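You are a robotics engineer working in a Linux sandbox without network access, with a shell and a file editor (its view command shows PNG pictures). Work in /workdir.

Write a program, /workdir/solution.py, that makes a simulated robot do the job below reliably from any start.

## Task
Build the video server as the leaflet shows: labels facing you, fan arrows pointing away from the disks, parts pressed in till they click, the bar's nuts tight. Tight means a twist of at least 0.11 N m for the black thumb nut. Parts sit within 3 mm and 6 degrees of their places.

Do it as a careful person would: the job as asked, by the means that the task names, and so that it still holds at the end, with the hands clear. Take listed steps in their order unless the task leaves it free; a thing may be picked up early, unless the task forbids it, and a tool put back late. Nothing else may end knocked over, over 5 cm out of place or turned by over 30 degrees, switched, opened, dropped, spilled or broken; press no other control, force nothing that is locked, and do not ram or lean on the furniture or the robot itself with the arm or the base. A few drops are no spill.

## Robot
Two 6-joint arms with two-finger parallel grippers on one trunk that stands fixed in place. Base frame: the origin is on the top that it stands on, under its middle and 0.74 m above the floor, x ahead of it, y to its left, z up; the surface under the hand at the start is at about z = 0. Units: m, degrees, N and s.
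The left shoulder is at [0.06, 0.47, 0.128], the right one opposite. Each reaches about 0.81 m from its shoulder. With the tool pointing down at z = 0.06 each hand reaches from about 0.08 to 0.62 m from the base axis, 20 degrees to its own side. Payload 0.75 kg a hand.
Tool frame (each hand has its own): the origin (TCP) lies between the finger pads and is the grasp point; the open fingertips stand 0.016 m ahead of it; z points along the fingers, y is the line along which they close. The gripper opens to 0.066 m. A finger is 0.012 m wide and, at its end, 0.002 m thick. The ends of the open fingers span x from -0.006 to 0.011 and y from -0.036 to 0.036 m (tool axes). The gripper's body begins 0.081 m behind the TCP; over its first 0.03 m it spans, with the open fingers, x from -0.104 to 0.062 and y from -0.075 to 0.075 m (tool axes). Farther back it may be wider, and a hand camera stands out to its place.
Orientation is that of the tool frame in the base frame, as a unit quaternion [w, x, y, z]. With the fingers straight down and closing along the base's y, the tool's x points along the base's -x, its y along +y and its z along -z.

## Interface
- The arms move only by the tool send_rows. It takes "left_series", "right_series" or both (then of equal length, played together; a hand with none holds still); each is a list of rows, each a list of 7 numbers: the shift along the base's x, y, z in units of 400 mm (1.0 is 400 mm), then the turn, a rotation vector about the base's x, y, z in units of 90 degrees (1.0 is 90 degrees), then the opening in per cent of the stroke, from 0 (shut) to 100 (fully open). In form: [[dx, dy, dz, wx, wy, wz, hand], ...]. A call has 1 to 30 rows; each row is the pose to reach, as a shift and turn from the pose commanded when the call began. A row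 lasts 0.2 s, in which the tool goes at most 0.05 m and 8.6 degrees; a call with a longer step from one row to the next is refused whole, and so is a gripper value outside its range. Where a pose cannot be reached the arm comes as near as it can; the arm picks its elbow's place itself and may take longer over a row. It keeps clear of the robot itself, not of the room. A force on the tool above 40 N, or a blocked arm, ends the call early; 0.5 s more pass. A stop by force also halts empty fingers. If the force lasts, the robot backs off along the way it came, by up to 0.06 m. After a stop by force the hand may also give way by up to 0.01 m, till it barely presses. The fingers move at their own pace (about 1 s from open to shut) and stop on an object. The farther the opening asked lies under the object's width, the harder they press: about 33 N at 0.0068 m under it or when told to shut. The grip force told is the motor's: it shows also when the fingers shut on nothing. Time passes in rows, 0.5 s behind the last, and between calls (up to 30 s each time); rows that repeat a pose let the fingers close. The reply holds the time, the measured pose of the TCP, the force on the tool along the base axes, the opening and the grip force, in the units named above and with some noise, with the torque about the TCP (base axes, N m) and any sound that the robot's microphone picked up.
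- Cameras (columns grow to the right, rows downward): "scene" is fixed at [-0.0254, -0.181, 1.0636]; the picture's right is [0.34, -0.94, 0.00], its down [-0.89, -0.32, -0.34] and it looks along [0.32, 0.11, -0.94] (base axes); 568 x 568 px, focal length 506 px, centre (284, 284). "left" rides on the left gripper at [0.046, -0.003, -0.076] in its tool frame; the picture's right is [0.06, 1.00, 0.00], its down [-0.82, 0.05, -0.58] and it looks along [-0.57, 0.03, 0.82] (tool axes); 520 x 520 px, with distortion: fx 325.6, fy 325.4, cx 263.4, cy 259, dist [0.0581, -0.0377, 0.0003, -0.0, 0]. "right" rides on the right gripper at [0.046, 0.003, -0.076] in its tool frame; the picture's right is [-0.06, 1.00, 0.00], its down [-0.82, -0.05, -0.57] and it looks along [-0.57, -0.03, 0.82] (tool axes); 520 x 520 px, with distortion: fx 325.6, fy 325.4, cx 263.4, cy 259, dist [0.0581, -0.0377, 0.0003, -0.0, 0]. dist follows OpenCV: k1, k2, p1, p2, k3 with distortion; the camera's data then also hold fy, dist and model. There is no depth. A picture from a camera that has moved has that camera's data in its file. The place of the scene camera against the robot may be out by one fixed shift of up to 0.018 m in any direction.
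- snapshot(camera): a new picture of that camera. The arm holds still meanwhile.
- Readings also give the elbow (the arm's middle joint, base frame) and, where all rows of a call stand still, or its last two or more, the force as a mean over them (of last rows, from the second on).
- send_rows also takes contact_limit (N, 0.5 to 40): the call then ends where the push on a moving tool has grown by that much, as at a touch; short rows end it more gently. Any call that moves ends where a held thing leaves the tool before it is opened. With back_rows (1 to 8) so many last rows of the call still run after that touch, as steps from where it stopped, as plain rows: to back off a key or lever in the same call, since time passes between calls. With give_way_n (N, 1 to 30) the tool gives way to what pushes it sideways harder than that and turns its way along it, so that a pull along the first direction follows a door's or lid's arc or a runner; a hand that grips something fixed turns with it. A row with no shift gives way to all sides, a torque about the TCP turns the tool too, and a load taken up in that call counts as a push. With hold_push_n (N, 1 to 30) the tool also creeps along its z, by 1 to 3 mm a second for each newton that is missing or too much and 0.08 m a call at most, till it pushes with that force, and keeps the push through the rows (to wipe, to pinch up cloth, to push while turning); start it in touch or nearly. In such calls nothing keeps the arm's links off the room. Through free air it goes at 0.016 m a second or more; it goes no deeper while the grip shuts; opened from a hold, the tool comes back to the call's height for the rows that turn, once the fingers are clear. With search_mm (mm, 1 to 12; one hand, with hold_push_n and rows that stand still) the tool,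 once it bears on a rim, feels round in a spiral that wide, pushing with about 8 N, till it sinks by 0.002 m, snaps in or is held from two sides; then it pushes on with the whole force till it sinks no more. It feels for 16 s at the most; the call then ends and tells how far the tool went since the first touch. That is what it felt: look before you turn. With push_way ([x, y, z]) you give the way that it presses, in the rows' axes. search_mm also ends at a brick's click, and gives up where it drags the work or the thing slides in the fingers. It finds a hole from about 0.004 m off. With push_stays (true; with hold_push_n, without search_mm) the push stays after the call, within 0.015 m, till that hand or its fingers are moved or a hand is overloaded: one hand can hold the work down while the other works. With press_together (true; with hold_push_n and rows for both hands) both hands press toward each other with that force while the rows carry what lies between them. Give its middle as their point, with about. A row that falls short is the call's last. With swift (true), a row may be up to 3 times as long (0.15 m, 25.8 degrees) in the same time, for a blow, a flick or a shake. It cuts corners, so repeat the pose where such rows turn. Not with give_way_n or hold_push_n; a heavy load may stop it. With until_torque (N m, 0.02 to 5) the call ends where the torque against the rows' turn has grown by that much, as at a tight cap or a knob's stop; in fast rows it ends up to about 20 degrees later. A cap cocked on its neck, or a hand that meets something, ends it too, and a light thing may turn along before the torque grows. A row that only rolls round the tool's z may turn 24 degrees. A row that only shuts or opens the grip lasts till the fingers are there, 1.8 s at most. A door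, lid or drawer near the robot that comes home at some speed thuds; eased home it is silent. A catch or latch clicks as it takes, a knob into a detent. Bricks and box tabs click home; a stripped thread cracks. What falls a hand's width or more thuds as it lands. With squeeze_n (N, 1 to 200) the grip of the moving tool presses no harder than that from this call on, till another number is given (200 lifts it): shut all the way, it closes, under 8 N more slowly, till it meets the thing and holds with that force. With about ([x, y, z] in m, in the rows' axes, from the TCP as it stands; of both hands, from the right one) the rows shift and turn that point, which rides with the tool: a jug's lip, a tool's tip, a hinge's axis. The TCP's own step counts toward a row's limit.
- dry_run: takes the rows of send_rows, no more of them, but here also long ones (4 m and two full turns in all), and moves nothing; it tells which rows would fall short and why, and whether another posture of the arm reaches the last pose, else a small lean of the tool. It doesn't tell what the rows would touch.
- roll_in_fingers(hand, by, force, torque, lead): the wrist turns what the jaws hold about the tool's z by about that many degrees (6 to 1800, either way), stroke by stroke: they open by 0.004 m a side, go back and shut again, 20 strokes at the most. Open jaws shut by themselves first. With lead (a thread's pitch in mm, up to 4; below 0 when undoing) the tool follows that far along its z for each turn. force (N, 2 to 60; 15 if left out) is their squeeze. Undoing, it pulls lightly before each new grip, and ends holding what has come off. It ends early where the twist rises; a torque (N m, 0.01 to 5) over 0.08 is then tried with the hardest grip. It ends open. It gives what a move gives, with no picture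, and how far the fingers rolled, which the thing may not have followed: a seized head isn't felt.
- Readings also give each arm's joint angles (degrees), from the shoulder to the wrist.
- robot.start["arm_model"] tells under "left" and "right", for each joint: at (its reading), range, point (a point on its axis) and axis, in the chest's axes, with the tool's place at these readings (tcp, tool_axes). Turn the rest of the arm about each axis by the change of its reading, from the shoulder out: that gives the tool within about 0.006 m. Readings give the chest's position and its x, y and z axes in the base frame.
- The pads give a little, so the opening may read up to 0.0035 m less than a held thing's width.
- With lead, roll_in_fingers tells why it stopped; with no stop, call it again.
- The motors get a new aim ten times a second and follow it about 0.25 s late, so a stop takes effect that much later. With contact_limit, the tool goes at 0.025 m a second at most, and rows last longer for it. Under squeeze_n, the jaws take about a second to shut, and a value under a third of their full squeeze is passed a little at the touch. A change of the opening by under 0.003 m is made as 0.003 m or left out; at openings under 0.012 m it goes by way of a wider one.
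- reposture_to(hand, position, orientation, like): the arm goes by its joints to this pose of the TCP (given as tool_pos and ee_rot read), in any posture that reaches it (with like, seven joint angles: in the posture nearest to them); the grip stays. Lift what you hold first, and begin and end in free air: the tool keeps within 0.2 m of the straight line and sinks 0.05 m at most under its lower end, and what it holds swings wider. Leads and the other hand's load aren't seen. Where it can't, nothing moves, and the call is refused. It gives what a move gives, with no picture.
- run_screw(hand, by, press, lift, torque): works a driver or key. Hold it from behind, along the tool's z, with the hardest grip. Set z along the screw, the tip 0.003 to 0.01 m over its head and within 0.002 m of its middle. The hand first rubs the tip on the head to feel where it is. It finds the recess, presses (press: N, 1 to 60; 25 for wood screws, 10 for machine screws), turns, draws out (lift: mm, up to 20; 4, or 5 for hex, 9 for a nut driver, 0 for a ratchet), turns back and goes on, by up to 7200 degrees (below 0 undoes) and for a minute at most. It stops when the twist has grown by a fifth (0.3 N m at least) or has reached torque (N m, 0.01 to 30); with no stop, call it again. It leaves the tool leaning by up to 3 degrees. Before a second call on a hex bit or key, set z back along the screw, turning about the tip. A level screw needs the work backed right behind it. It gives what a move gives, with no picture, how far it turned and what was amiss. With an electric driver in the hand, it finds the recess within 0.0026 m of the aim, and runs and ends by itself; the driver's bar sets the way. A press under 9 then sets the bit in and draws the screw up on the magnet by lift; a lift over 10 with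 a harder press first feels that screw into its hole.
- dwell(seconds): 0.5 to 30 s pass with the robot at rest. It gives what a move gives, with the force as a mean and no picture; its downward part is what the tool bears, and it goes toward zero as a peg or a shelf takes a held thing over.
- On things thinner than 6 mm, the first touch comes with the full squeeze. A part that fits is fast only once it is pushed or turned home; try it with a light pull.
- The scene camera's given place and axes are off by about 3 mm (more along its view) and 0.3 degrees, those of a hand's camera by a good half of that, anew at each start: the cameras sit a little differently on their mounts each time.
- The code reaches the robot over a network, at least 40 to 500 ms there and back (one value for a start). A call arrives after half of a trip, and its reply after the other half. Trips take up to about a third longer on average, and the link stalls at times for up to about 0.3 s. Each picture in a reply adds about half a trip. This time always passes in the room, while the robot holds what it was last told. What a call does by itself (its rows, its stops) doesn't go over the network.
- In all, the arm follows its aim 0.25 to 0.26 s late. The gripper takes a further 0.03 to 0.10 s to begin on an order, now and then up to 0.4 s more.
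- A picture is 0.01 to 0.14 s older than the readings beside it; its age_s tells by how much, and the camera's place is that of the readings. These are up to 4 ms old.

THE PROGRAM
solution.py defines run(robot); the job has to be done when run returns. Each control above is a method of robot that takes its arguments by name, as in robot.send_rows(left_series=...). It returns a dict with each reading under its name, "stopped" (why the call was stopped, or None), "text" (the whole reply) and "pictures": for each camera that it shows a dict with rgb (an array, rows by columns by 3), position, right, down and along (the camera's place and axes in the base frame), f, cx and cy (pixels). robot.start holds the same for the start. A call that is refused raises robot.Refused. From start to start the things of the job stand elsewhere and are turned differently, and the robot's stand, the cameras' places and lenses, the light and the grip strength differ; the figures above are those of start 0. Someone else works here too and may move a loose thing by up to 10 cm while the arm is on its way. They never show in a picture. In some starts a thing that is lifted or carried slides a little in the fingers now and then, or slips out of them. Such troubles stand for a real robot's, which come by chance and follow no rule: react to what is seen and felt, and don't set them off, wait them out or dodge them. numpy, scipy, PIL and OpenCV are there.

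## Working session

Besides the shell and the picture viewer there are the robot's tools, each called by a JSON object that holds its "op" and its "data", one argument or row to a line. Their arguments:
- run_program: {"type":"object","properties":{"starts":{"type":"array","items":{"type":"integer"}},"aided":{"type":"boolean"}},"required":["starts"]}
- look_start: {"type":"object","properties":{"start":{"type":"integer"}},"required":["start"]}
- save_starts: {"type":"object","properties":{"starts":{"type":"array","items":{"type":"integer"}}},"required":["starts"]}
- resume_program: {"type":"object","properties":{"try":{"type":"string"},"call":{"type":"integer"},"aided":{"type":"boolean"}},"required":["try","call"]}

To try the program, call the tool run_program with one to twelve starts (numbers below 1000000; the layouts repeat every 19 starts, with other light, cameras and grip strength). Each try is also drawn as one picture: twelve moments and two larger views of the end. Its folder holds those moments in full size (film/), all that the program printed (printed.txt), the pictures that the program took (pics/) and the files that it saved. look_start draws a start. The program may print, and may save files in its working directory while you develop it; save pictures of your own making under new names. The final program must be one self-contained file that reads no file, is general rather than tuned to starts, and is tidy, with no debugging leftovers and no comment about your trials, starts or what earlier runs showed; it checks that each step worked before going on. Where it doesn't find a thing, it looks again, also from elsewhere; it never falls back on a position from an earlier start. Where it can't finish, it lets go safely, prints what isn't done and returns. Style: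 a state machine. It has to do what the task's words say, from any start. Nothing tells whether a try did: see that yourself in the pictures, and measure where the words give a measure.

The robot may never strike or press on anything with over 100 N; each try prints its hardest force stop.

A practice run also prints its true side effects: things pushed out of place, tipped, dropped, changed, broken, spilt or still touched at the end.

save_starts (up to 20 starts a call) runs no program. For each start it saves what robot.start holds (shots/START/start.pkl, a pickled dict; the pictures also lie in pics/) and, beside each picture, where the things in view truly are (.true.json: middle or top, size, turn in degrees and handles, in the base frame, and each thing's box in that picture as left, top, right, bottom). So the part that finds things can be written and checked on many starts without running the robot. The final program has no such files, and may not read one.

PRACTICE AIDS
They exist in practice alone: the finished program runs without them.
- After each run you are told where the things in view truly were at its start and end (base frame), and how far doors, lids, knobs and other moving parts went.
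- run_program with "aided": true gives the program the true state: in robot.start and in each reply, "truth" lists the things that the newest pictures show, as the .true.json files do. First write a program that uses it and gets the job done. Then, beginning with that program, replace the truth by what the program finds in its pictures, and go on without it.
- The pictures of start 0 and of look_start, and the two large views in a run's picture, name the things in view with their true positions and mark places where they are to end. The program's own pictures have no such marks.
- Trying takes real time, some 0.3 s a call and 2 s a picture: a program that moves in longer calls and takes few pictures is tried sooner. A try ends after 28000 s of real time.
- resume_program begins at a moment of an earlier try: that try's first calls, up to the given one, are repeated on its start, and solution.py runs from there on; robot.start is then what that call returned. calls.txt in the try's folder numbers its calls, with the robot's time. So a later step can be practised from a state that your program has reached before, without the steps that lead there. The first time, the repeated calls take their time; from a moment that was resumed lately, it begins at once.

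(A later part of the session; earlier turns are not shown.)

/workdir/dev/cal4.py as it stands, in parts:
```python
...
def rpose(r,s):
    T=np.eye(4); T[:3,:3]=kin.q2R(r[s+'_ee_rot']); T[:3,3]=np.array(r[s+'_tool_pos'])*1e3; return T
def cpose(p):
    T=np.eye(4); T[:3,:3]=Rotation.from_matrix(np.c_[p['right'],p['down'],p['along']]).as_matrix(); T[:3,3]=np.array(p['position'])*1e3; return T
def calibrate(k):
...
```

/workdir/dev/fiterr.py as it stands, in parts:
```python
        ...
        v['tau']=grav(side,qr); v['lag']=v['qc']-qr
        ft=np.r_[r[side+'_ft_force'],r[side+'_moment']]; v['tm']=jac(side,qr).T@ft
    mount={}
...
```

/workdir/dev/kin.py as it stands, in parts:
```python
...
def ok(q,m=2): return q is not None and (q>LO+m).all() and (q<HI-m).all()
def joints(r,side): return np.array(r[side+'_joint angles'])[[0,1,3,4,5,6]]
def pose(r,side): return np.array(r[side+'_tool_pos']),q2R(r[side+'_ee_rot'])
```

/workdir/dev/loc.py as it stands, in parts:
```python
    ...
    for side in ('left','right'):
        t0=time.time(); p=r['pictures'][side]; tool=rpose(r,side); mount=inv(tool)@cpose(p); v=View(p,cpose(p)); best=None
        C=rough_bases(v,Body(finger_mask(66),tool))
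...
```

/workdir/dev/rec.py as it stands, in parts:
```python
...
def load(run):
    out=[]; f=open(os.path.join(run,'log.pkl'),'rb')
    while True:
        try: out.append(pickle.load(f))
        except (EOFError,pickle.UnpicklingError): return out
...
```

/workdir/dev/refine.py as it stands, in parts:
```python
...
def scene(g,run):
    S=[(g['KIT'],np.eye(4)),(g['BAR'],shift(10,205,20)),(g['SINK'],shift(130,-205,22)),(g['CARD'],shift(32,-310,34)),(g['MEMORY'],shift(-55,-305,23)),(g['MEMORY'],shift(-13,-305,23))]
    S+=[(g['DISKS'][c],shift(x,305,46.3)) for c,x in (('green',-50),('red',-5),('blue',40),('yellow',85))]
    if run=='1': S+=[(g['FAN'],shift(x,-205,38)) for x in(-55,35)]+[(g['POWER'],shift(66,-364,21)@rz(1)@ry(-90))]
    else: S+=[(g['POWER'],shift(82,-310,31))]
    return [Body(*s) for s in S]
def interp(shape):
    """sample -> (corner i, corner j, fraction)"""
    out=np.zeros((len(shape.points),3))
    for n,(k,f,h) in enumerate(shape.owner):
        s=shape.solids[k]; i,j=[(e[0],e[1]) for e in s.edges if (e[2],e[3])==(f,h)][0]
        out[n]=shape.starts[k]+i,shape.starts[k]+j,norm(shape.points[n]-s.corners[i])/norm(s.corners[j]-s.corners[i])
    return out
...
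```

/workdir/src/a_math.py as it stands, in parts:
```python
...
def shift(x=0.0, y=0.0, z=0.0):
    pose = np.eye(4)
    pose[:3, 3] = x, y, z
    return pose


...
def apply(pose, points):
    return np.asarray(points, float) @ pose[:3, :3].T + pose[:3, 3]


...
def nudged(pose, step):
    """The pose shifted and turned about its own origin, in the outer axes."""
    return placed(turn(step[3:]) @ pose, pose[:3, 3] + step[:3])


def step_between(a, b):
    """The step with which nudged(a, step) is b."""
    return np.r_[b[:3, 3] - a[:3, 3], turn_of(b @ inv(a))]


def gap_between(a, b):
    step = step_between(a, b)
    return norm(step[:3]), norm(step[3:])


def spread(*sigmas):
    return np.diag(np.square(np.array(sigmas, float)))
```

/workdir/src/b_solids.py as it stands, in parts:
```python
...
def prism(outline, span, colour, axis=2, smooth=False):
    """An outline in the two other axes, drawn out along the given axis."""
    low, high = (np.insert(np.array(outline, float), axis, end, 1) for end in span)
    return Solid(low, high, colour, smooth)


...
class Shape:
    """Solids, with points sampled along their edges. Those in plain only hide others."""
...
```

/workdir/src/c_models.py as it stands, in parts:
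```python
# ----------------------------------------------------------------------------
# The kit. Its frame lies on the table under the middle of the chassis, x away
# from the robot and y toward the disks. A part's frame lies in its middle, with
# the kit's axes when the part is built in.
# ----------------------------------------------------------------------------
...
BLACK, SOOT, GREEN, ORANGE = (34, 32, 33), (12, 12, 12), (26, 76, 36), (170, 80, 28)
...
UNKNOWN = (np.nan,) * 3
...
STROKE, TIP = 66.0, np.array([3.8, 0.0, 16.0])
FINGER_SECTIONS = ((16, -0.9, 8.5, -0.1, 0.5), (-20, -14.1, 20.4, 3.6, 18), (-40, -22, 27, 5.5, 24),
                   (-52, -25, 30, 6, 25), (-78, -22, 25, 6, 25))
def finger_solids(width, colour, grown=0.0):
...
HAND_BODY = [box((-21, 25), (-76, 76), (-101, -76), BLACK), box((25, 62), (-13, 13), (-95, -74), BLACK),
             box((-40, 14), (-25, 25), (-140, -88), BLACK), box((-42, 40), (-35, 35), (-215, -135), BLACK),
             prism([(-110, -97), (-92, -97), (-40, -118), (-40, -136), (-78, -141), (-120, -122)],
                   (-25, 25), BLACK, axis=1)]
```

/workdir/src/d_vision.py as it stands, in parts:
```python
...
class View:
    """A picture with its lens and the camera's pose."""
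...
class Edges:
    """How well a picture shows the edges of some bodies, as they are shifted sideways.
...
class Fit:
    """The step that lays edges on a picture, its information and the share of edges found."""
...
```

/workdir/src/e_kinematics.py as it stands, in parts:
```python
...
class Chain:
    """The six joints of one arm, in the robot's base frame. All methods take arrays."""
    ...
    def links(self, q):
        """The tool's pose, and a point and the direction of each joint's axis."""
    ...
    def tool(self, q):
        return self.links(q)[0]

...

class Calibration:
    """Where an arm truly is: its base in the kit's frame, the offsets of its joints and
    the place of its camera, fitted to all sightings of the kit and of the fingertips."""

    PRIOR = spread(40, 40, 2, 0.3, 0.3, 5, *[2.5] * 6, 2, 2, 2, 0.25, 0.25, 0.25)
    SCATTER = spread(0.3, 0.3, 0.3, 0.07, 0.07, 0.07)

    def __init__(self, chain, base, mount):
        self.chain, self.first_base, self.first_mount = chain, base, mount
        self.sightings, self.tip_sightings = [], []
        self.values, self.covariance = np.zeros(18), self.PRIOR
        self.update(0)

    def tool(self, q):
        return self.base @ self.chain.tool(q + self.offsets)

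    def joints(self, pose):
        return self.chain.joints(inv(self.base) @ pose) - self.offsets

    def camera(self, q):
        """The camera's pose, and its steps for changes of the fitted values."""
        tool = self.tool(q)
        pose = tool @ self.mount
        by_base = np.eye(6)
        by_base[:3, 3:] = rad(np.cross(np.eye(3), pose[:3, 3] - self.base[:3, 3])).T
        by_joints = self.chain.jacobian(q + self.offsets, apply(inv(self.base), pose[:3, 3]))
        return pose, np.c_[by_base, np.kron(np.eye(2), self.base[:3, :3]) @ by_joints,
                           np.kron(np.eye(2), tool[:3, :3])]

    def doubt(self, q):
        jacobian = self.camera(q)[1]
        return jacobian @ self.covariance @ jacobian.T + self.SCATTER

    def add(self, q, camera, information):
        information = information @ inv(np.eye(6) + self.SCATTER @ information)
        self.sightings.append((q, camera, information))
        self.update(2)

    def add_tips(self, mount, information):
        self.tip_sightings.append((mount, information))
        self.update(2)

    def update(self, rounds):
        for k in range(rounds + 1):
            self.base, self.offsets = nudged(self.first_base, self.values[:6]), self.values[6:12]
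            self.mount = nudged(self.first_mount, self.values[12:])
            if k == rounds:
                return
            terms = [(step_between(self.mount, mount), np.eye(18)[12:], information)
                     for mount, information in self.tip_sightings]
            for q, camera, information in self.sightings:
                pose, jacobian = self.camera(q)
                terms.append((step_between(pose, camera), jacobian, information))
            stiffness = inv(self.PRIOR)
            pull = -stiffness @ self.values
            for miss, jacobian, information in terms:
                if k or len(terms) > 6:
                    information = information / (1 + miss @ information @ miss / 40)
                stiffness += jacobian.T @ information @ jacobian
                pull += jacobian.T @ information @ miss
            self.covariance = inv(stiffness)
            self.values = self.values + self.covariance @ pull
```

View /workdir/v/a.png

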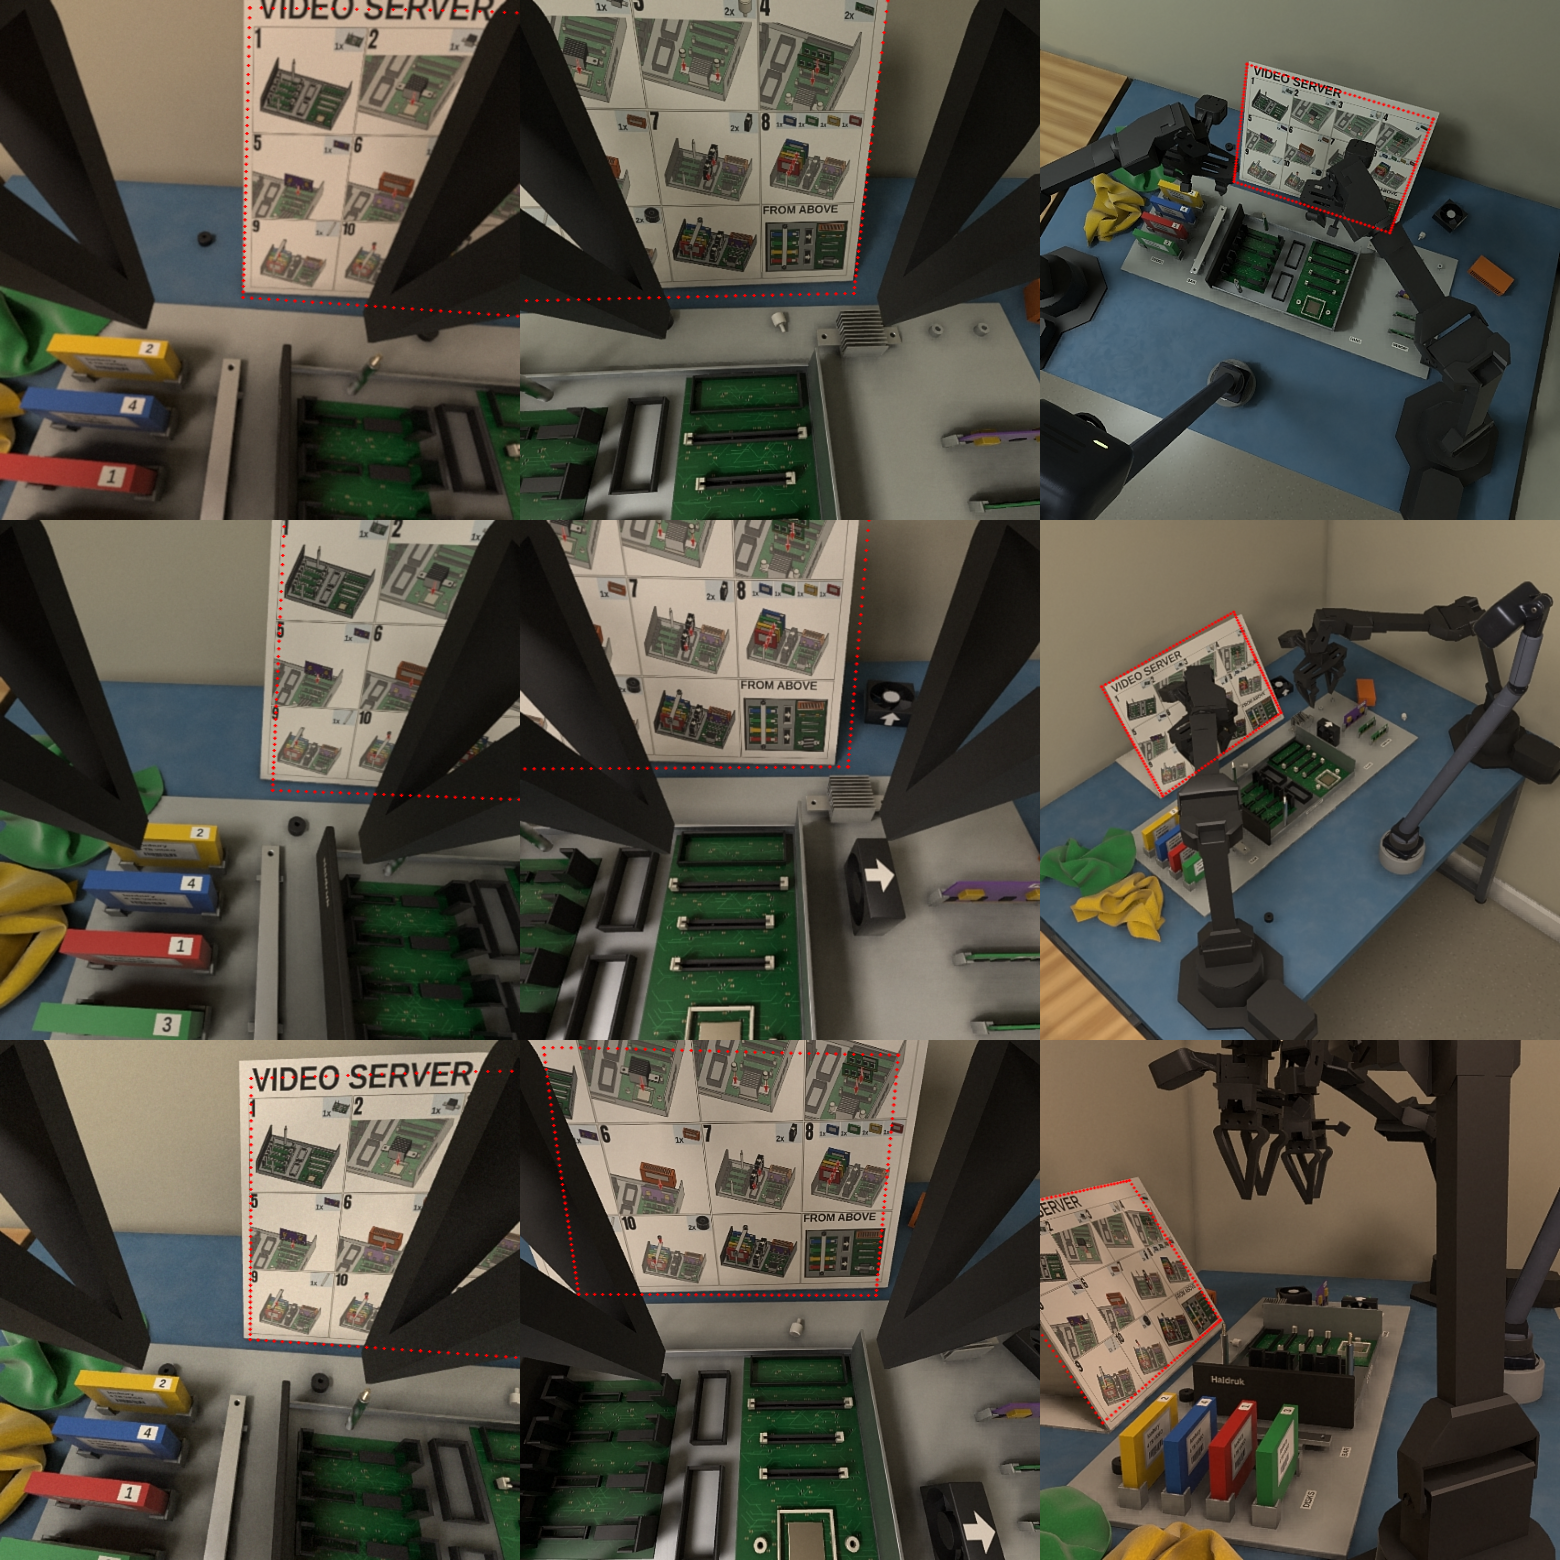

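```bash
cd /workdir; python3 - <<'E'
s=open('src/c_models.py').read()
s=s.replace('''

# ----------------------------------------------------------------------------
# The hand, in the tool frame''','''LEAFLET = Shape([prism([(0, 0), (152, 263), (155, 261), (4, 0)], (-212, 212), (175, 160, 140), axis=1)], 3.0,
                [box((4, 175), (-212, 212), (0, 3), UNKNOWN)])
LEAFLET_PLACE = shift(192, 0, 0)

# What stands round the work, in the robot's base frame: its own mounts and the back wall.
STAND = Shape([], plain=[rod((0, 0), 100, (0, 110), UNKNOWN), rod((-10, 0), 55, (0, 500), UNKNOWN),
                         box((740, 800), (-700, 700), (0, 500), UNKNOWN),
                         *(solid for y in (-470, 470) for solid in (
                             rod((60, y), 215, (0, 15), UNKNOWN), rod((60, y), 140, (0, 170), UNKNOWN)))])


# ----------------------------------------------------------------------------
# The hand, in the tool frame''')
open('src/c_models.py','w').write(s)
s=open('src/e_kinematics.py').read()
s=s[:s.index('class Calibration')]+'''class Calibration:
    """Where an arm truly is: its base in the kit's frame, the offsets of its joints and
    the place of its camera, fitted to all sightings of the kit."""

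    PRIOR = spread(40, 40, 2, 0.3, 0.3, 5, *[2.0] * 6, 2, 2, 2, 0.3, 0.3, 0.3)
    SCATTER = spread(0.25, 0.25, 0.25, 0.06, 0.06, 0.06)

    def __init__(self, chain, base, mount):
        self.chain, self.first_base, self.first_mount = chain, base, mount
        self.sightings, self.covariance = [], self.PRIOR
        self.take(np.zeros(18))

    def take(self, values):
        self.values, self.offsets = values, values[6:12]
        self.base, self.mount = nudged(self.first_base, values[:6]), nudged(self.first_mount, values[12:])

    def camera(self, q):
        return self.base @ self.chain.tool(q + self.offsets) @ self.mount

    def joints(self, camera):
        return self.chain.joints(inv(self.base) @ camera @ inv(self.mount)) - self.offsets

    def linearised(self, q):
        """The camera's pose, and its steps for changes of the fitted values."""
        hand, points, axes = self.chain.links(q + self.offsets)
        hand, points, axes = self.base @ hand, apply(self.base, points), axes @ self.base[:3, :3].T
        pose = hand @ self.mount
        jacobian = np.zeros((6, 18))
        points, axes = np.vstack([np.tile(self.base[:3, 3], (3, 1)), points]), np.vstack([np.eye(3), axes])
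        jacobian[:3, :3], jacobian[:3, 12:15], jacobian[3:, 15:] = np.eye(3), hand[:3, :3], hand[:3, :3]
        jacobian[:3, 3:12], jacobian[3:, 3:12] = rad(np.cross(axes, pose[:3, 3] - points)).T, axes.T
        return pose, jacobian

    def doubt(self, q):
        jacobian = self.linearised(q)[1]
        return jacobian @ self.covariance @ jacobian.T + self.SCATTER

    def add(self, q, camera, information):
        self.sightings.append((q, camera, information @ inv(np.eye(6) + self.SCATTER @ information)))
        for k in range(3 if len(self.sightings) < 15 else 1):
            stiffness = inv(self.PRIOR)
            pull = -stiffness @ self.values
            for q, camera, information in self.sightings:
                pose, jacobian = self.linearised(q)
                miss = step_between(pose, camera)
                if k or len(self.sightings) >= 15:
                    information = information / (1 + miss @ information @ miss / 40)
                stiffness += jacobian.T @ information @ jacobian
                pull += jacobian.T @ information @ miss
            self.covariance = inv(stiffness)
            self.take(self.values + self.covariance @ pull)


'''
open('src/e_kinematics.py','w').write(s)

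s=open('src/d_vision.py').read()
s=s.rstrip('\n')+'''


def align(views, bodies, pivot, prior, sharp=1.0, within=None):
    """Moves the bodies, together, onto their edges in the views, from coarse to fine.

    Each view has its scene, in which they stand. Returns the last fit, with the whole
    move as its motion."""
    root = np.linalg.cholesky(prior)
    radius = min(max(norm(b.shape.high - b.shape.low) for b in bodies) / 2, 250)
    distance = min(norm(view.pose[:3, 3] - pivot) for view in views)
    blur = 330 * (norm(root[:3], 2) / max(distance, 150 if distance < 1 else 1)
                  + rad(norm(root[3:], 2)) * (1 if distance < 1 else radius / distance))
    grains = [g for g, least in ((5, 9), (3, 4), (1.8, 1.6)) if blur > least and g <= 1.8 * radius / 10] + [sharp]
    motion, total, fit = np.eye(4), np.zeros(6), None
    for stage, grain in enumerate(grains):
        reach = 4.5 * grain if stage else np.clip(2.6 * blur, 4 * grain, 45)
        edge_sets = [Edges(view, view.scene(bodies), bodies, pivot, reach, grain,
                           700 if grain < 2 else 350, within) for view in views]
        fit = Fit(edge_sets, prior, -total, search=500 if stage == 0 and blur > 1.6 else 0)
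        step = nudged(shift(*pivot), fit.step) @ shift(*-pivot)
        for body in bodies:
            body.pose = step @ body.pose
        motion, total, pivot = step @ motion, total + fit.step, pivot + fit.step[:3]
    fit.motion, fit.step = motion, total
    return fit


'''
open('src/d_vision.py','w').write(s)
E
cat > src/f_relief.py <<'E'
# ----------------------------------------------------------------------------
# Keeping clear of things: a height map, and points on the hand's skin
# ----------------------------------------------------------------------------

TIGHT, ROOMY, TRAVEL = range(3)


def skin(solids, spacing):
    """Points on the edges and faces of some solids."""
    points = [Shape(solids, spacing).points]
    for solid in solids:
        low, high = solid.corners.min(0), solid.corners.max(0)
        axes = [np.linspace(a, b, int((b - a) / spacing) + 2) for a, b in zip(low, high)]
        grid = np.stack(np.meshgrid(*axes), -1).reshape(-1, 3)
        depth = (grid @ solid.planes[:, :3].T - solid.planes[:, 3]).max(1)
        points += [grid[(depth < 0.01) & (depth > -0.6 * spacing)], solid.corners]
    points = np.vstack(points)
    return points[np.unique(np.rint(points / (0.7 * spacing)), axis=0, return_index=True)[1]]


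@functools.lru_cache(64)
def hand_skin(width):
    """Points on the hand, and how fine a clearance each is given: 0 at the fingertips."""
    fingers = finger_solids(width, BLACK)
    tips, rest = skin(fingers[::len(FINGER_SECTIONS) - 1], 2.8), skin(fingers, 7)
    corners = np.vstack([solid.corners for solid in fingers])
    groups = (np.vstack([tips[tips[:, 2] > -5], corners[corners[:, 2] > 0]]), rest[rest[:, 2] <= -5],
              np.vstack([skin(HAND_BODY, 16), *(solid.corners for solid in HAND_BODY)]))
    return np.vstack(groups).astype(np.float32), np.repeat(range(3), [len(g) for g in groups])


class Relief:
    """The heights of some bodies on a millimetre grid, and the same grown sideways."""

    LOW, SIZE = np.array([-480, -720]), (1020, 1440)
    RADII = (0, 2, 4, 10, 20, 40)
    MAPS = np.array([[1, 2, 3], [2, 3, 4], [3, 3, 4]])
    HEADROOM = np.array([[0.6, 2.5, 7], [0.6, 4, 12], [10, 10, 16]], np.float32)

    def __init__(self, bodies, ground=None):
        self.heights = np.zeros(self.SIZE, np.uint8) if ground is None else ground.heights.copy()
        for body in bodies:
            for solid in body.shape.solids:
                self.draw(solid, body.pose)

    def draw(self, solid, pose):
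        corners = apply(pose, solid.corners)
        flat = corners[:, :2] - self.LOW
        low = np.clip(np.rint(flat.min(0)), 0, self.SIZE).astype(int)
        high = np.clip(np.rint(flat.max(0)) + 1, 0, self.SIZE).astype(int)
        if corners[:, 2].max() < 0.5 or (high <= low).any():
            return
        mask = np.zeros(high - low, np.uint8)
        cv2.fillConvexPoly(mask, cv2.convexHull(np.rint((flat - low)[:, ::-1] * 8).astype(np.int32)), 1, shift=3)
        x, y = np.ogrid[low[0]:high[0], low[1]:high[1]]
        top = np.full(mask.shape, corners[:, 2].max(), np.float32)
        for normal, offset in zip(solid.planes[:, :3] @ pose[:3, :3].T, solid.planes[:, 3]):
            if 0.3 < normal[2] < 0.9999:
                level = offset + normal @ pose[:3, 3] - normal[0] * (x + self.LOW[0]) - normal[1] * (y + self.LOW[1])
                top = np.minimum(top, level / normal[2])
        window = self.heights[low[0]:high[0], low[1]:high[1]]
        np.maximum(window, np.clip(np.rint(top), 0, 255).astype(np.uint8) * mask, out=window)

    @functools.cached_property
    def grown(self):
        kernels = [cv2.getStructuringElement(kind, (3, 3)) for kind in (cv2.MORPH_CROSS, cv2.MORPH_RECT)]
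        maps, heights = [self.heights], self.heights
        for radius in range(1, self.RADII[-1] + 1):
            heights = cv2.dilate(heights, kernels[radius % 5 in (2, 4)])
            if radius in self.RADII:
                maps.append(heights)
        return np.array(maps).ravel()

    def height(self, x, y, maps=0):
        i = np.clip((x + (0.5 - float(self.LOW[0]))).astype(np.int32), 0, self.SIZE[0] - 1)
        j = np.clip((y + (0.5 - float(self.LOW[1]))).astype(np.int32), 0, self.SIZE[1] - 1)
        cells = self.grown if np.any(maps) else self.heights.ravel()
        return cells[i * self.SIZE[1] + j + np.int32(self.heights.size) * np.asarray(maps, np.int32)]

    def above(self, poses, points, maps=0, headroom=0):
        """For each pose, how far the lowest of its points lies above the heights."""
        points = np.vstack([points.T, np.ones(len(points))]).astype(np.float32)
        poses, gaps = np.asarray(poses, np.float32).reshape(-1, 4, 4), [np.zeros(0)]
        for k in range(0, len(poses), 64):
            x, y, z = (poses[k:k + 64, axis] @ points for axis in range(3))
            heights = self.height(x, y, maps)
            gaps.append((z - headroom - np.where(heights == 255, np.float32(400), heights)).min(1))
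        return np.concatenate(gaps)

    def admits(self, poses, width, ease):
        """Whether the hand is clear at each of these tool poses."""
        points, kinds = hand_skin(round(width))
        maps, headroom = self.MAPS[ease][kinds], self.HEADROOM[ease][kinds]
        free = self.above(poses, points[::9], maps[::9], headroom[::9]) > 0
        free[free] = self.above(poses[free], points, maps, headroom) > 0
        return free


E
cat > src/g_arm.py <<'E'
# ----------------------------------------------------------------------------
# An arm: moving it to where it is meant to be, and looking with its camera
# ----------------------------------------------------------------------------

class Trouble(Exception):
    """A step did not go as planned."""


def camera_pose(picture):
    pose = shift(*1000 * np.array(picture["position"]))
    pose[:3, :3] = Rotation.from_matrix(np.c_[picture["right"], picture["down"], picture["along"]]).as_matrix()
    return pose


class Lag:
    """How far each joint stays behind its aim: a slowly changing sag, and a friction band
    on the side of its last motion. Both are learnt from the readings."""

    NOISE = np.array([0.09, 0.11, 0.12, 0.13, 0.15, 0.18])
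    PRESLIDE = 0.07

    def __init__(self):
        self.sag, self.band = np.zeros(6), np.array([0.12, 0.6, 0.48, 0.13, 0.18, 0.2])
        self.covariance = np.array([spread(0.4, 0.05 + 0.2 * band) for band in self.band])
        self.side, self.moved = np.zeros(6), np.zeros(6)

    def aims(self, q, path):
        aims, self.moved = [], np.abs(np.diff([q, *path], axis=0)).sum(0)
        for step, goal in zip(np.diff([q, *path], axis=0), path):
            self.side = np.clip(self.side + step / self.PRESLIDE, -1, 1)
            aims.append(goal + self.sag + self.band * self.side)
        self.covariance[:, 0, 0] += np.minimum(0.02 + 0.012 * norm(self.moved), 0.4) ** 2
        return np.array(aims)

    def learn(self, lag):
        for j in np.flatnonzero((np.abs(self.side) == 1) & (self.moved > self.PRESLIDE)):
            row, covariance = np.array([1, self.side[j]]), self.covariance[j]
            gain = covariance @ row / (row @ covariance @ row + self.NOISE[j] ** 2)
            change = gain * (lag[j] - self.sag[j] - self.band[j] * self.side[j])
            self.sag[j] += change[0]
            self.band[j] = np.clip(self.band[j] + change[1], 0.03, 1.3)
            covariance -= np.outer(gain, row @ covariance)


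class Arm:
    """All poses are true ones of the tool, in the kit's frame."""

    HOME = np.array([25.0, -25.0, 105.0, 0.0, 100.0, 0.0])

    def __init__(self, robot, side, world):
        self.robot, self.side, self.world, self.chain = robot, side, world, Chain(side)
        self.lag, self.opening, self.load, self.sounds = Lag(), STROKE, None, []
        self.read(robot.start)
        self.given_mount = inv(self.reading) @ camera_pose(robot.start["pictures"][side])
        self.mount, self.patch = self.given_mount, np.eye(4)
        self.calibration = Calibration(self.chain, world.stand.pose, self.given_mount)
        self.aim = None

    # Readings and kinematics

    def read(self, reply):
        w, x, y, z = reply[self.side + "_ee_rot"]
        self.reading = shift(*1000 * np.array(reply[self.side + "_tool_pos"]))
        self.reading[:3, :3] = Rotation.from_quat([x, y, z, w]).as_matrix()
        q = self.chain.joints(self.reading)
        self.q = q if np.isfinite(q).all() else np.delete(reply[self.side + "_joint angles"], 2)
        self.width = 1000 * reply[self.side + "_width"]
        self.force = np.array(reply[self.side + "_ft_force"])
        self.reply = reply

    def pose_at(self, q):
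        return self.patch @ self.calibration.camera(q) @ inv(self.mount)

    @property
    def pose(self):
        return self.pose_at(self.q)

    def joints(self, poses):
        return self.calibration.joints(inv(self.patch) @ poses @ self.mount)

    def slack(self, q):
        """How many degrees these postures are from the arm's limits; below 0 if beyond."""
        ends = np.minimum(q - self.chain.LOW, self.chain.HIGH - q).min(-1) - 2.5
        return np.nan_to_num(np.minimum(ends, q[..., 2] - self.chain.CRANK - 9), nan=-1)

    # Motion

    def sync(self, aim):
        """Sets the commanded pose outright, as needed after the robot has altered it."""
        pose = self.chain.tool(aim)
        x, y, z, w = Rotation.from_matrix(pose[:3, :3]).as_quat().tolist()
        self.read(self.robot.reposture_to(hand=self.side, position=(pose[:3, 3] / 1000).tolist(),
                                          orientation=[w, x, y, z]))
        self.aim = aim

    def play(self, aims, **options):
        """Sends joint aims as rows. Returns why they were stopped, if they were."""
        if self.aim is None:
            self.sync(self.q + self.lag.sag)
        smooth = [self.aim]
        for aim in aims:
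            gap, angle = gap_between(self.chain.tool(smooth[-1]), self.chain.tool(aim))
            smooth += list(np.linspace(smooth[-1], aim, 2 + int(max(gap / 49, angle / 8.4)))[1:])
        for first in range(1, len(smooth), 30):
            origin, chunk = self.chain.tool(self.aim), smooth[first:first + 30]
            rows = [[*(step_between(origin, self.chain.tool(aim)) / np.repeat([400, 90], 3)).tolist(),
                     float(np.clip(100 * self.opening / STROKE, 0, 100))] for aim in chunk]
            self.read(self.robot.send_rows(**{self.side + "_series": rows}, **options))
            self.aim = chunk[-1]
            if self.reply["stopped"] or "short" in self.reply["text"]:
                self.aim = None
                return self.reply["stopped"] or "fell short"

    def paced(self, path, speed):
        """Rows along a fine path of postures, starting and ending gently."""
        poses = self.chain.tool(path)
        gaps = norm(np.diff(poses[:, :3, 3], axis=0), axis=1) / (0.2 * speed)
        angles = deg(norm(np.diff(poses[:, :3, :3], axis=0), axis=(1, 2))) / 2 ** 0.5 / min(7.6, 1 + speed / 12)
        length = np.r_[0, np.cumsum(np.maximum(gaps, angles) + 1e-9)]
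        rows = 1
        while True:
            pace = np.minimum(np.minimum(np.arange(1, rows + 1), np.arange(rows, 0, -1)) * 0.4 + (speed < 70), 1)
            if pace.sum() >= length[-1]:
                marks = np.cumsum(pace) / pace.sum() * length[-1]
                return [np.array([np.interp(mark, length, joint) for joint in path.T]) for mark in marks]
            rows += 1

    def line(self, start, goal):
        """Postures along the straight way between two poses."""
        step = step_between(start, goal)
        path = self.joints(np.array([nudged(start, step * t) for t in np.linspace(0, 1, 12)]))
        if not np.isfinite(path).all():
            raise Trouble("the way is out of reach")
        return path

    def follow(self, legs, free=True, **options):
        """Runs legs of (path, speed). Free motion teaches the lag and must not be stopped."""
        aims = self.lag.aims(self.q, [row for path, speed in legs for row in self.paced(path, speed)])
        stopped = self.play(aims, **options)
        if stopped and free:
            raise Trouble("the arm was stopped: " + stopped)
        if free:
            self.lag.learn(self.aim - self.q)
        return stopped

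    def slide(self, goal, speed=60, **options):
        return self.follow([(self.line(self.pose, goal), speed)], **options)

    def grip(self, opening):
        self.opening = opening
        return self.play([self.q + self.lag.sag if self.aim is None else self.aim])

    def clear(self, q, relief, ease=TRAVEL):
        """Whether the arm, with its load, is clear of everything in these postures."""
        poses = self.pose_at(q)
        free = relief.admits(poses, max(self.opening, self.width), ease)
        if self.load:
            free &= relief.above(poses @ self.load.in_hand, self.load.kind.skin, 3, 8) > 0
        _, joints, _ = self.chain.links(q + self.calibration.offsets)
        forearm = apply(self.calibration.base, np.linspace(joints[:, 2], joints[:, 3], 8))
        heights = relief.height(forearm[..., 0], forearm[..., 1], 5)
        return free & (forearm[..., 2] - 45 > heights).all(0)

    def route(self, start, goal):
        """The shortest clear way between two postures: straight, or by raised ones."""
        relief = self.world.relief(self.load)
        lift = np.array([0, -1, 0, 0, 1, 0])

        def raised(q):
            return [np.clip(q + k * lift, self.chain.LOW + 3, self.chain.HIGH - 3) for k in (5, 10, 18, 30)]

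        def fine(a, b):
            return np.linspace(a, b, 3 + int(np.abs(a - b) @ [1, 1, 0.8, 0.4, 0.4, 0.25]))

        def length(way):
            return sum(12 + norm((a - b) * [1, 1, 1, 0.7, 0.7, 0.7]) for a, b in zip(way, way[1:]))

        @functools.cache
        def passable(a, b):
            blocked = ~self.clear(fine(np.array(a), np.array(b)), relief)
            if a == tuple(start):
                blocked &= ~np.logical_and.accumulate(blocked & (np.arange(len(blocked)) < 3))
            return not blocked[:-1].any()

        ups, downs = raised(start), raised(goal)
        vias = [[], *([q] for q in ups + downs), *([a, b] for a in ups for b in downs),
                *([a, np.r_[middle[0], self.HOME[1:5], middle[5]], b] for a in ups[1::2] for b in downs[1::2]
                  for middle in [(a + b) / 2])]
        for way in sorted(([start, *via, goal] for via in vias), key=length):
            if all(passable(tuple(a), tuple(b)) for a, b in zip(way, way[1:])):
                return [fine(a, b) for a, b in zip(way, way[1:])]
        raise Trouble("there is no clear way")

    def travel(self, goal, before=()):
        """Goes to a posture through free air, after the given legs."""
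        start = before[-1][0][-1] if before else self.q
        self.follow([*before, *((path, 220) for path in self.route(start, goal))])
        self.patch = np.eye(4)

    # Sight

    def snap(self):
        picture = self.robot.snapshot(camera=self.side)["pictures"][self.side]
        q = self.chain.joints(camera_pose(picture) @ inv(self.given_mount))
        view = View(picture, self.calibration.camera(q))
        view.q, view.world, view.mount, view.width = q, self.world, self.mount, self.width
        return view

    def register(self, view, prior):
        """Corrects the view's pose by the kit's edges, and returns the fit."""
        kit = self.world.kit
        fit = align([view], [kit], view.pose[:3, 3].copy(), prior, rigid=True)
        return fit

    def look(self):
        """A picture, with its pose corrected by the kit's edges. It also teaches the calibration."""
        view = self.snap()
        expected = view.pose
        fit = self.register(view, self.calibration.doubt(view.q))
        if fit.share > 0.35 and fit.count > 25:
            self.calibration.add(view.q, fit.measured, fit.information)
            self.patch = view.pose @ inv(self.calibration.camera(view.q))
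        else:
            view.pose, self.patch = expected, np.eye(4)
        return view


E
```

```text
(no output)
```

```bash
cd /workdir; ls; wc -l src/*.py dev/*.py; cat src/a_math.py src/b_solids.py
```

```text
dev
mont.py
pics
runs
shots
solution.py
src
start0
v
   90 src/a_math.py
   88 src/b_solids.py
  182 src/c_models.py
  250 src/d_vision.py
  119 src/e_kinematics.py
   98 src/f_relief.py
  227 src/g_arm.py
   22 dev/cal4.py
   32 dev/calmodel.py
   47 dev/fingerfit.py
   41 dev/fiterr.py
   23 dev/geo.py
   14 dev/grip.py
   42 dev/kin.py
   22 dev/lib.py
   32 dev/loc.py
   22 dev/rec.py
   63 dev/refine.py
   70 dev/sfm.py
    7 dev/show.py
   64 dev/views.py
 1555 total
import functools
import os

os.environ.setdefault("OPENBLAS_NUM_THREADS", "1")

import cv2
import numpy as np
from scipy.spatial.transform import Rotation

cv2.setNumThreads(1)


# ----------------------------------------------------------------------------
# Poses: 4 x 4 matrices, lengths in mm, angles in degrees
# ----------------------------------------------------------------------------

rad, deg, norm, inv = np.radians, np.degrees, np.linalg.norm, np.linalg.inv
X, Y, Z = np.eye(3)


def shift(x=0.0, y=0.0, z=0.0):
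    pose = np.eye(4)
    pose[:3, 3] = x, y, z
    return pose


def turn(vector):
    pose = np.eye(4)
    pose[:3, :3] = cv2.Rodrigues(rad(np.asarray(vector, float)))[0]
    return pose


def rx(angle):
    return turn(angle * X)


def ry(angle):
    return turn(angle * Y)


def rz(angle):
    return turn(angle * Z)


def turn_of(pose):
    return deg(Rotation.from_matrix(pose[:3, :3]).as_rotvec())


def yaw_of(vector):
    return deg(np.arctan2(vector[1], vector[0]))


def wrap(angle, period=360):
    return (angle + period / 2) % period - period / 2


def unit(vector):
    return vector / np.maximum(norm(vector, axis=-1, keepdims=True), 1e-9)


def apply(pose, points):
    return np.asarray(points, float) @ pose[:3, :3].T + pose[:3, 3]


def placed(pose, point):
    """The pose with its origin put at the point."""
    pose = pose.copy()
    pose[:3, 3] = point
    return pose


def nudged(pose, step):
    """The pose shifted and turned about its own origin, in the outer axes."""
    return placed(turn(step[3:]) @ pose, pose[:3, 3] + step[:3])


def step_between(a, b):
    """The step with which nudged(a, step) is b."""
    return np.r_[b[:3, 3] - a[:3, 3], turn_of(b @ inv(a))]


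def gap_between(a, b):
    step = step_between(a, b)
    return norm(step[:3]), norm(step[3:])


def spread(*sigmas):
    return np.diag(np.square(np.array(sigmas, float)))


# ----------------------------------------------------------------------------
# Shapes made of convex solids
# ----------------------------------------------------------------------------

class Solid:
    """A convex solid between two matching polygons."""

    def __init__(self, low, high, colour, smooth=False):
        n = len(low)
        self.corners = np.vstack([low, high]).astype(float)
        self.colour = np.array(colour, float)
        faces = [(i, (i + 1) % n, n + (i + 1) % n, n + i) for i in range(n)]
        faces += [range(n), range(n, 2 * n)]
        middle = self.corners.mean(0)
        planes = []
        for face in faces:
            points = self.corners[list(face)]
            normal = unit(np.cross(points, np.roll(points, -1, 0)).sum(0))
            normal *= np.sign(normal @ (points.mean(0) - middle))
            planes.append(np.r_[normal, normal @ points.mean(0)])
        self.planes = np.array(planes)
        self.edges = []
        for i in range(n):
            j = (i + 1) % n
            self.edges += [(i, j, i, n, False), (n + i, n + j, i, n + 1, False),
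                           (j, n + j, i, j, smooth)]


def prism(outline, span, colour, axis=2, smooth=False):
    """An outline in the two other axes, drawn out along the given axis."""
    low, high = (np.insert(np.array(outline, float), axis, end, 1) for end in span)
    return Solid(low, high, colour, smooth)


def box(xs, ys, zs, colour):
    outline = [(xs[0], ys[0]), (xs[1], ys[0]), (xs[1], ys[1]), (xs[0], ys[1])]
    return prism(outline, zs, colour)


def rod(centre, diameter, span, colour, axis=2):
    angles = np.linspace(0, 2 * np.pi, 20, endpoint=False)
    outline = np.c_[np.cos(angles), np.sin(angles)] * diameter * 0.504 + centre
    return prism(outline, span, colour, axis, smooth=True)


def around(centre, size):
    return centre - size / 2, centre + size / 2


def walls(xs, ys, zs, thickness, colour):
    """Four walls with these outer bounds."""
    inner = xs[0] + thickness, xs[1] - thickness
    return [box((xs[0], inner[0]), ys, zs, colour), box((inner[1], xs[1]), ys, zs, colour),
            box(inner, (ys[0], ys[0] + thickness), zs, colour),
            box(inner, (ys[1] - thickness, ys[1]), zs, colour)]


class Shape:
    """Solids, with points sampled along their edges. Those in plain only hide others."""

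    def __init__(self, solids, spacing=2.0, plain=()):
        self.solids = list(solids) + list(plain)
        self.corners = np.vstack([s.corners for s in self.solids])
        self.starts = np.cumsum([0] + [len(s.corners) for s in self.solids[:-1]])
        self.low, self.high = self.corners.min(0), self.corners.max(0)
        rows = [np.zeros((0, 16))]
        for k, solid in enumerate(solids):
            for i, j, f, g, smooth in solid.edges:
                a, b = solid.corners[[i, j]]
                if norm(b - a) < 0.5:
                    continue
                n = max(1, int(norm(b - a) / spacing))
                points = a + np.outer((np.arange(n) + 0.5) / n, b - a)
                rest = np.r_[unit(b - a), solid.planes[f, :3], solid.planes[g, :3], smooth, k, f, g]
                rows.append(np.c_[points, np.tile(rest, (n, 1))])
        rows = np.vstack(rows)
        self.points, self.tangents = rows[:, :3], rows[:, 3:6]
        self.sides, self.smooth = rows[:, 6:12].reshape(-1, 2, 3), rows[:, 12] > 0
        self.owner = rows[:, 13:].astype(int)


class Body:
    """A shape at a pose."""

    def __init__(self, shape, pose):
        self.shape, self.pose = shape, pose
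```

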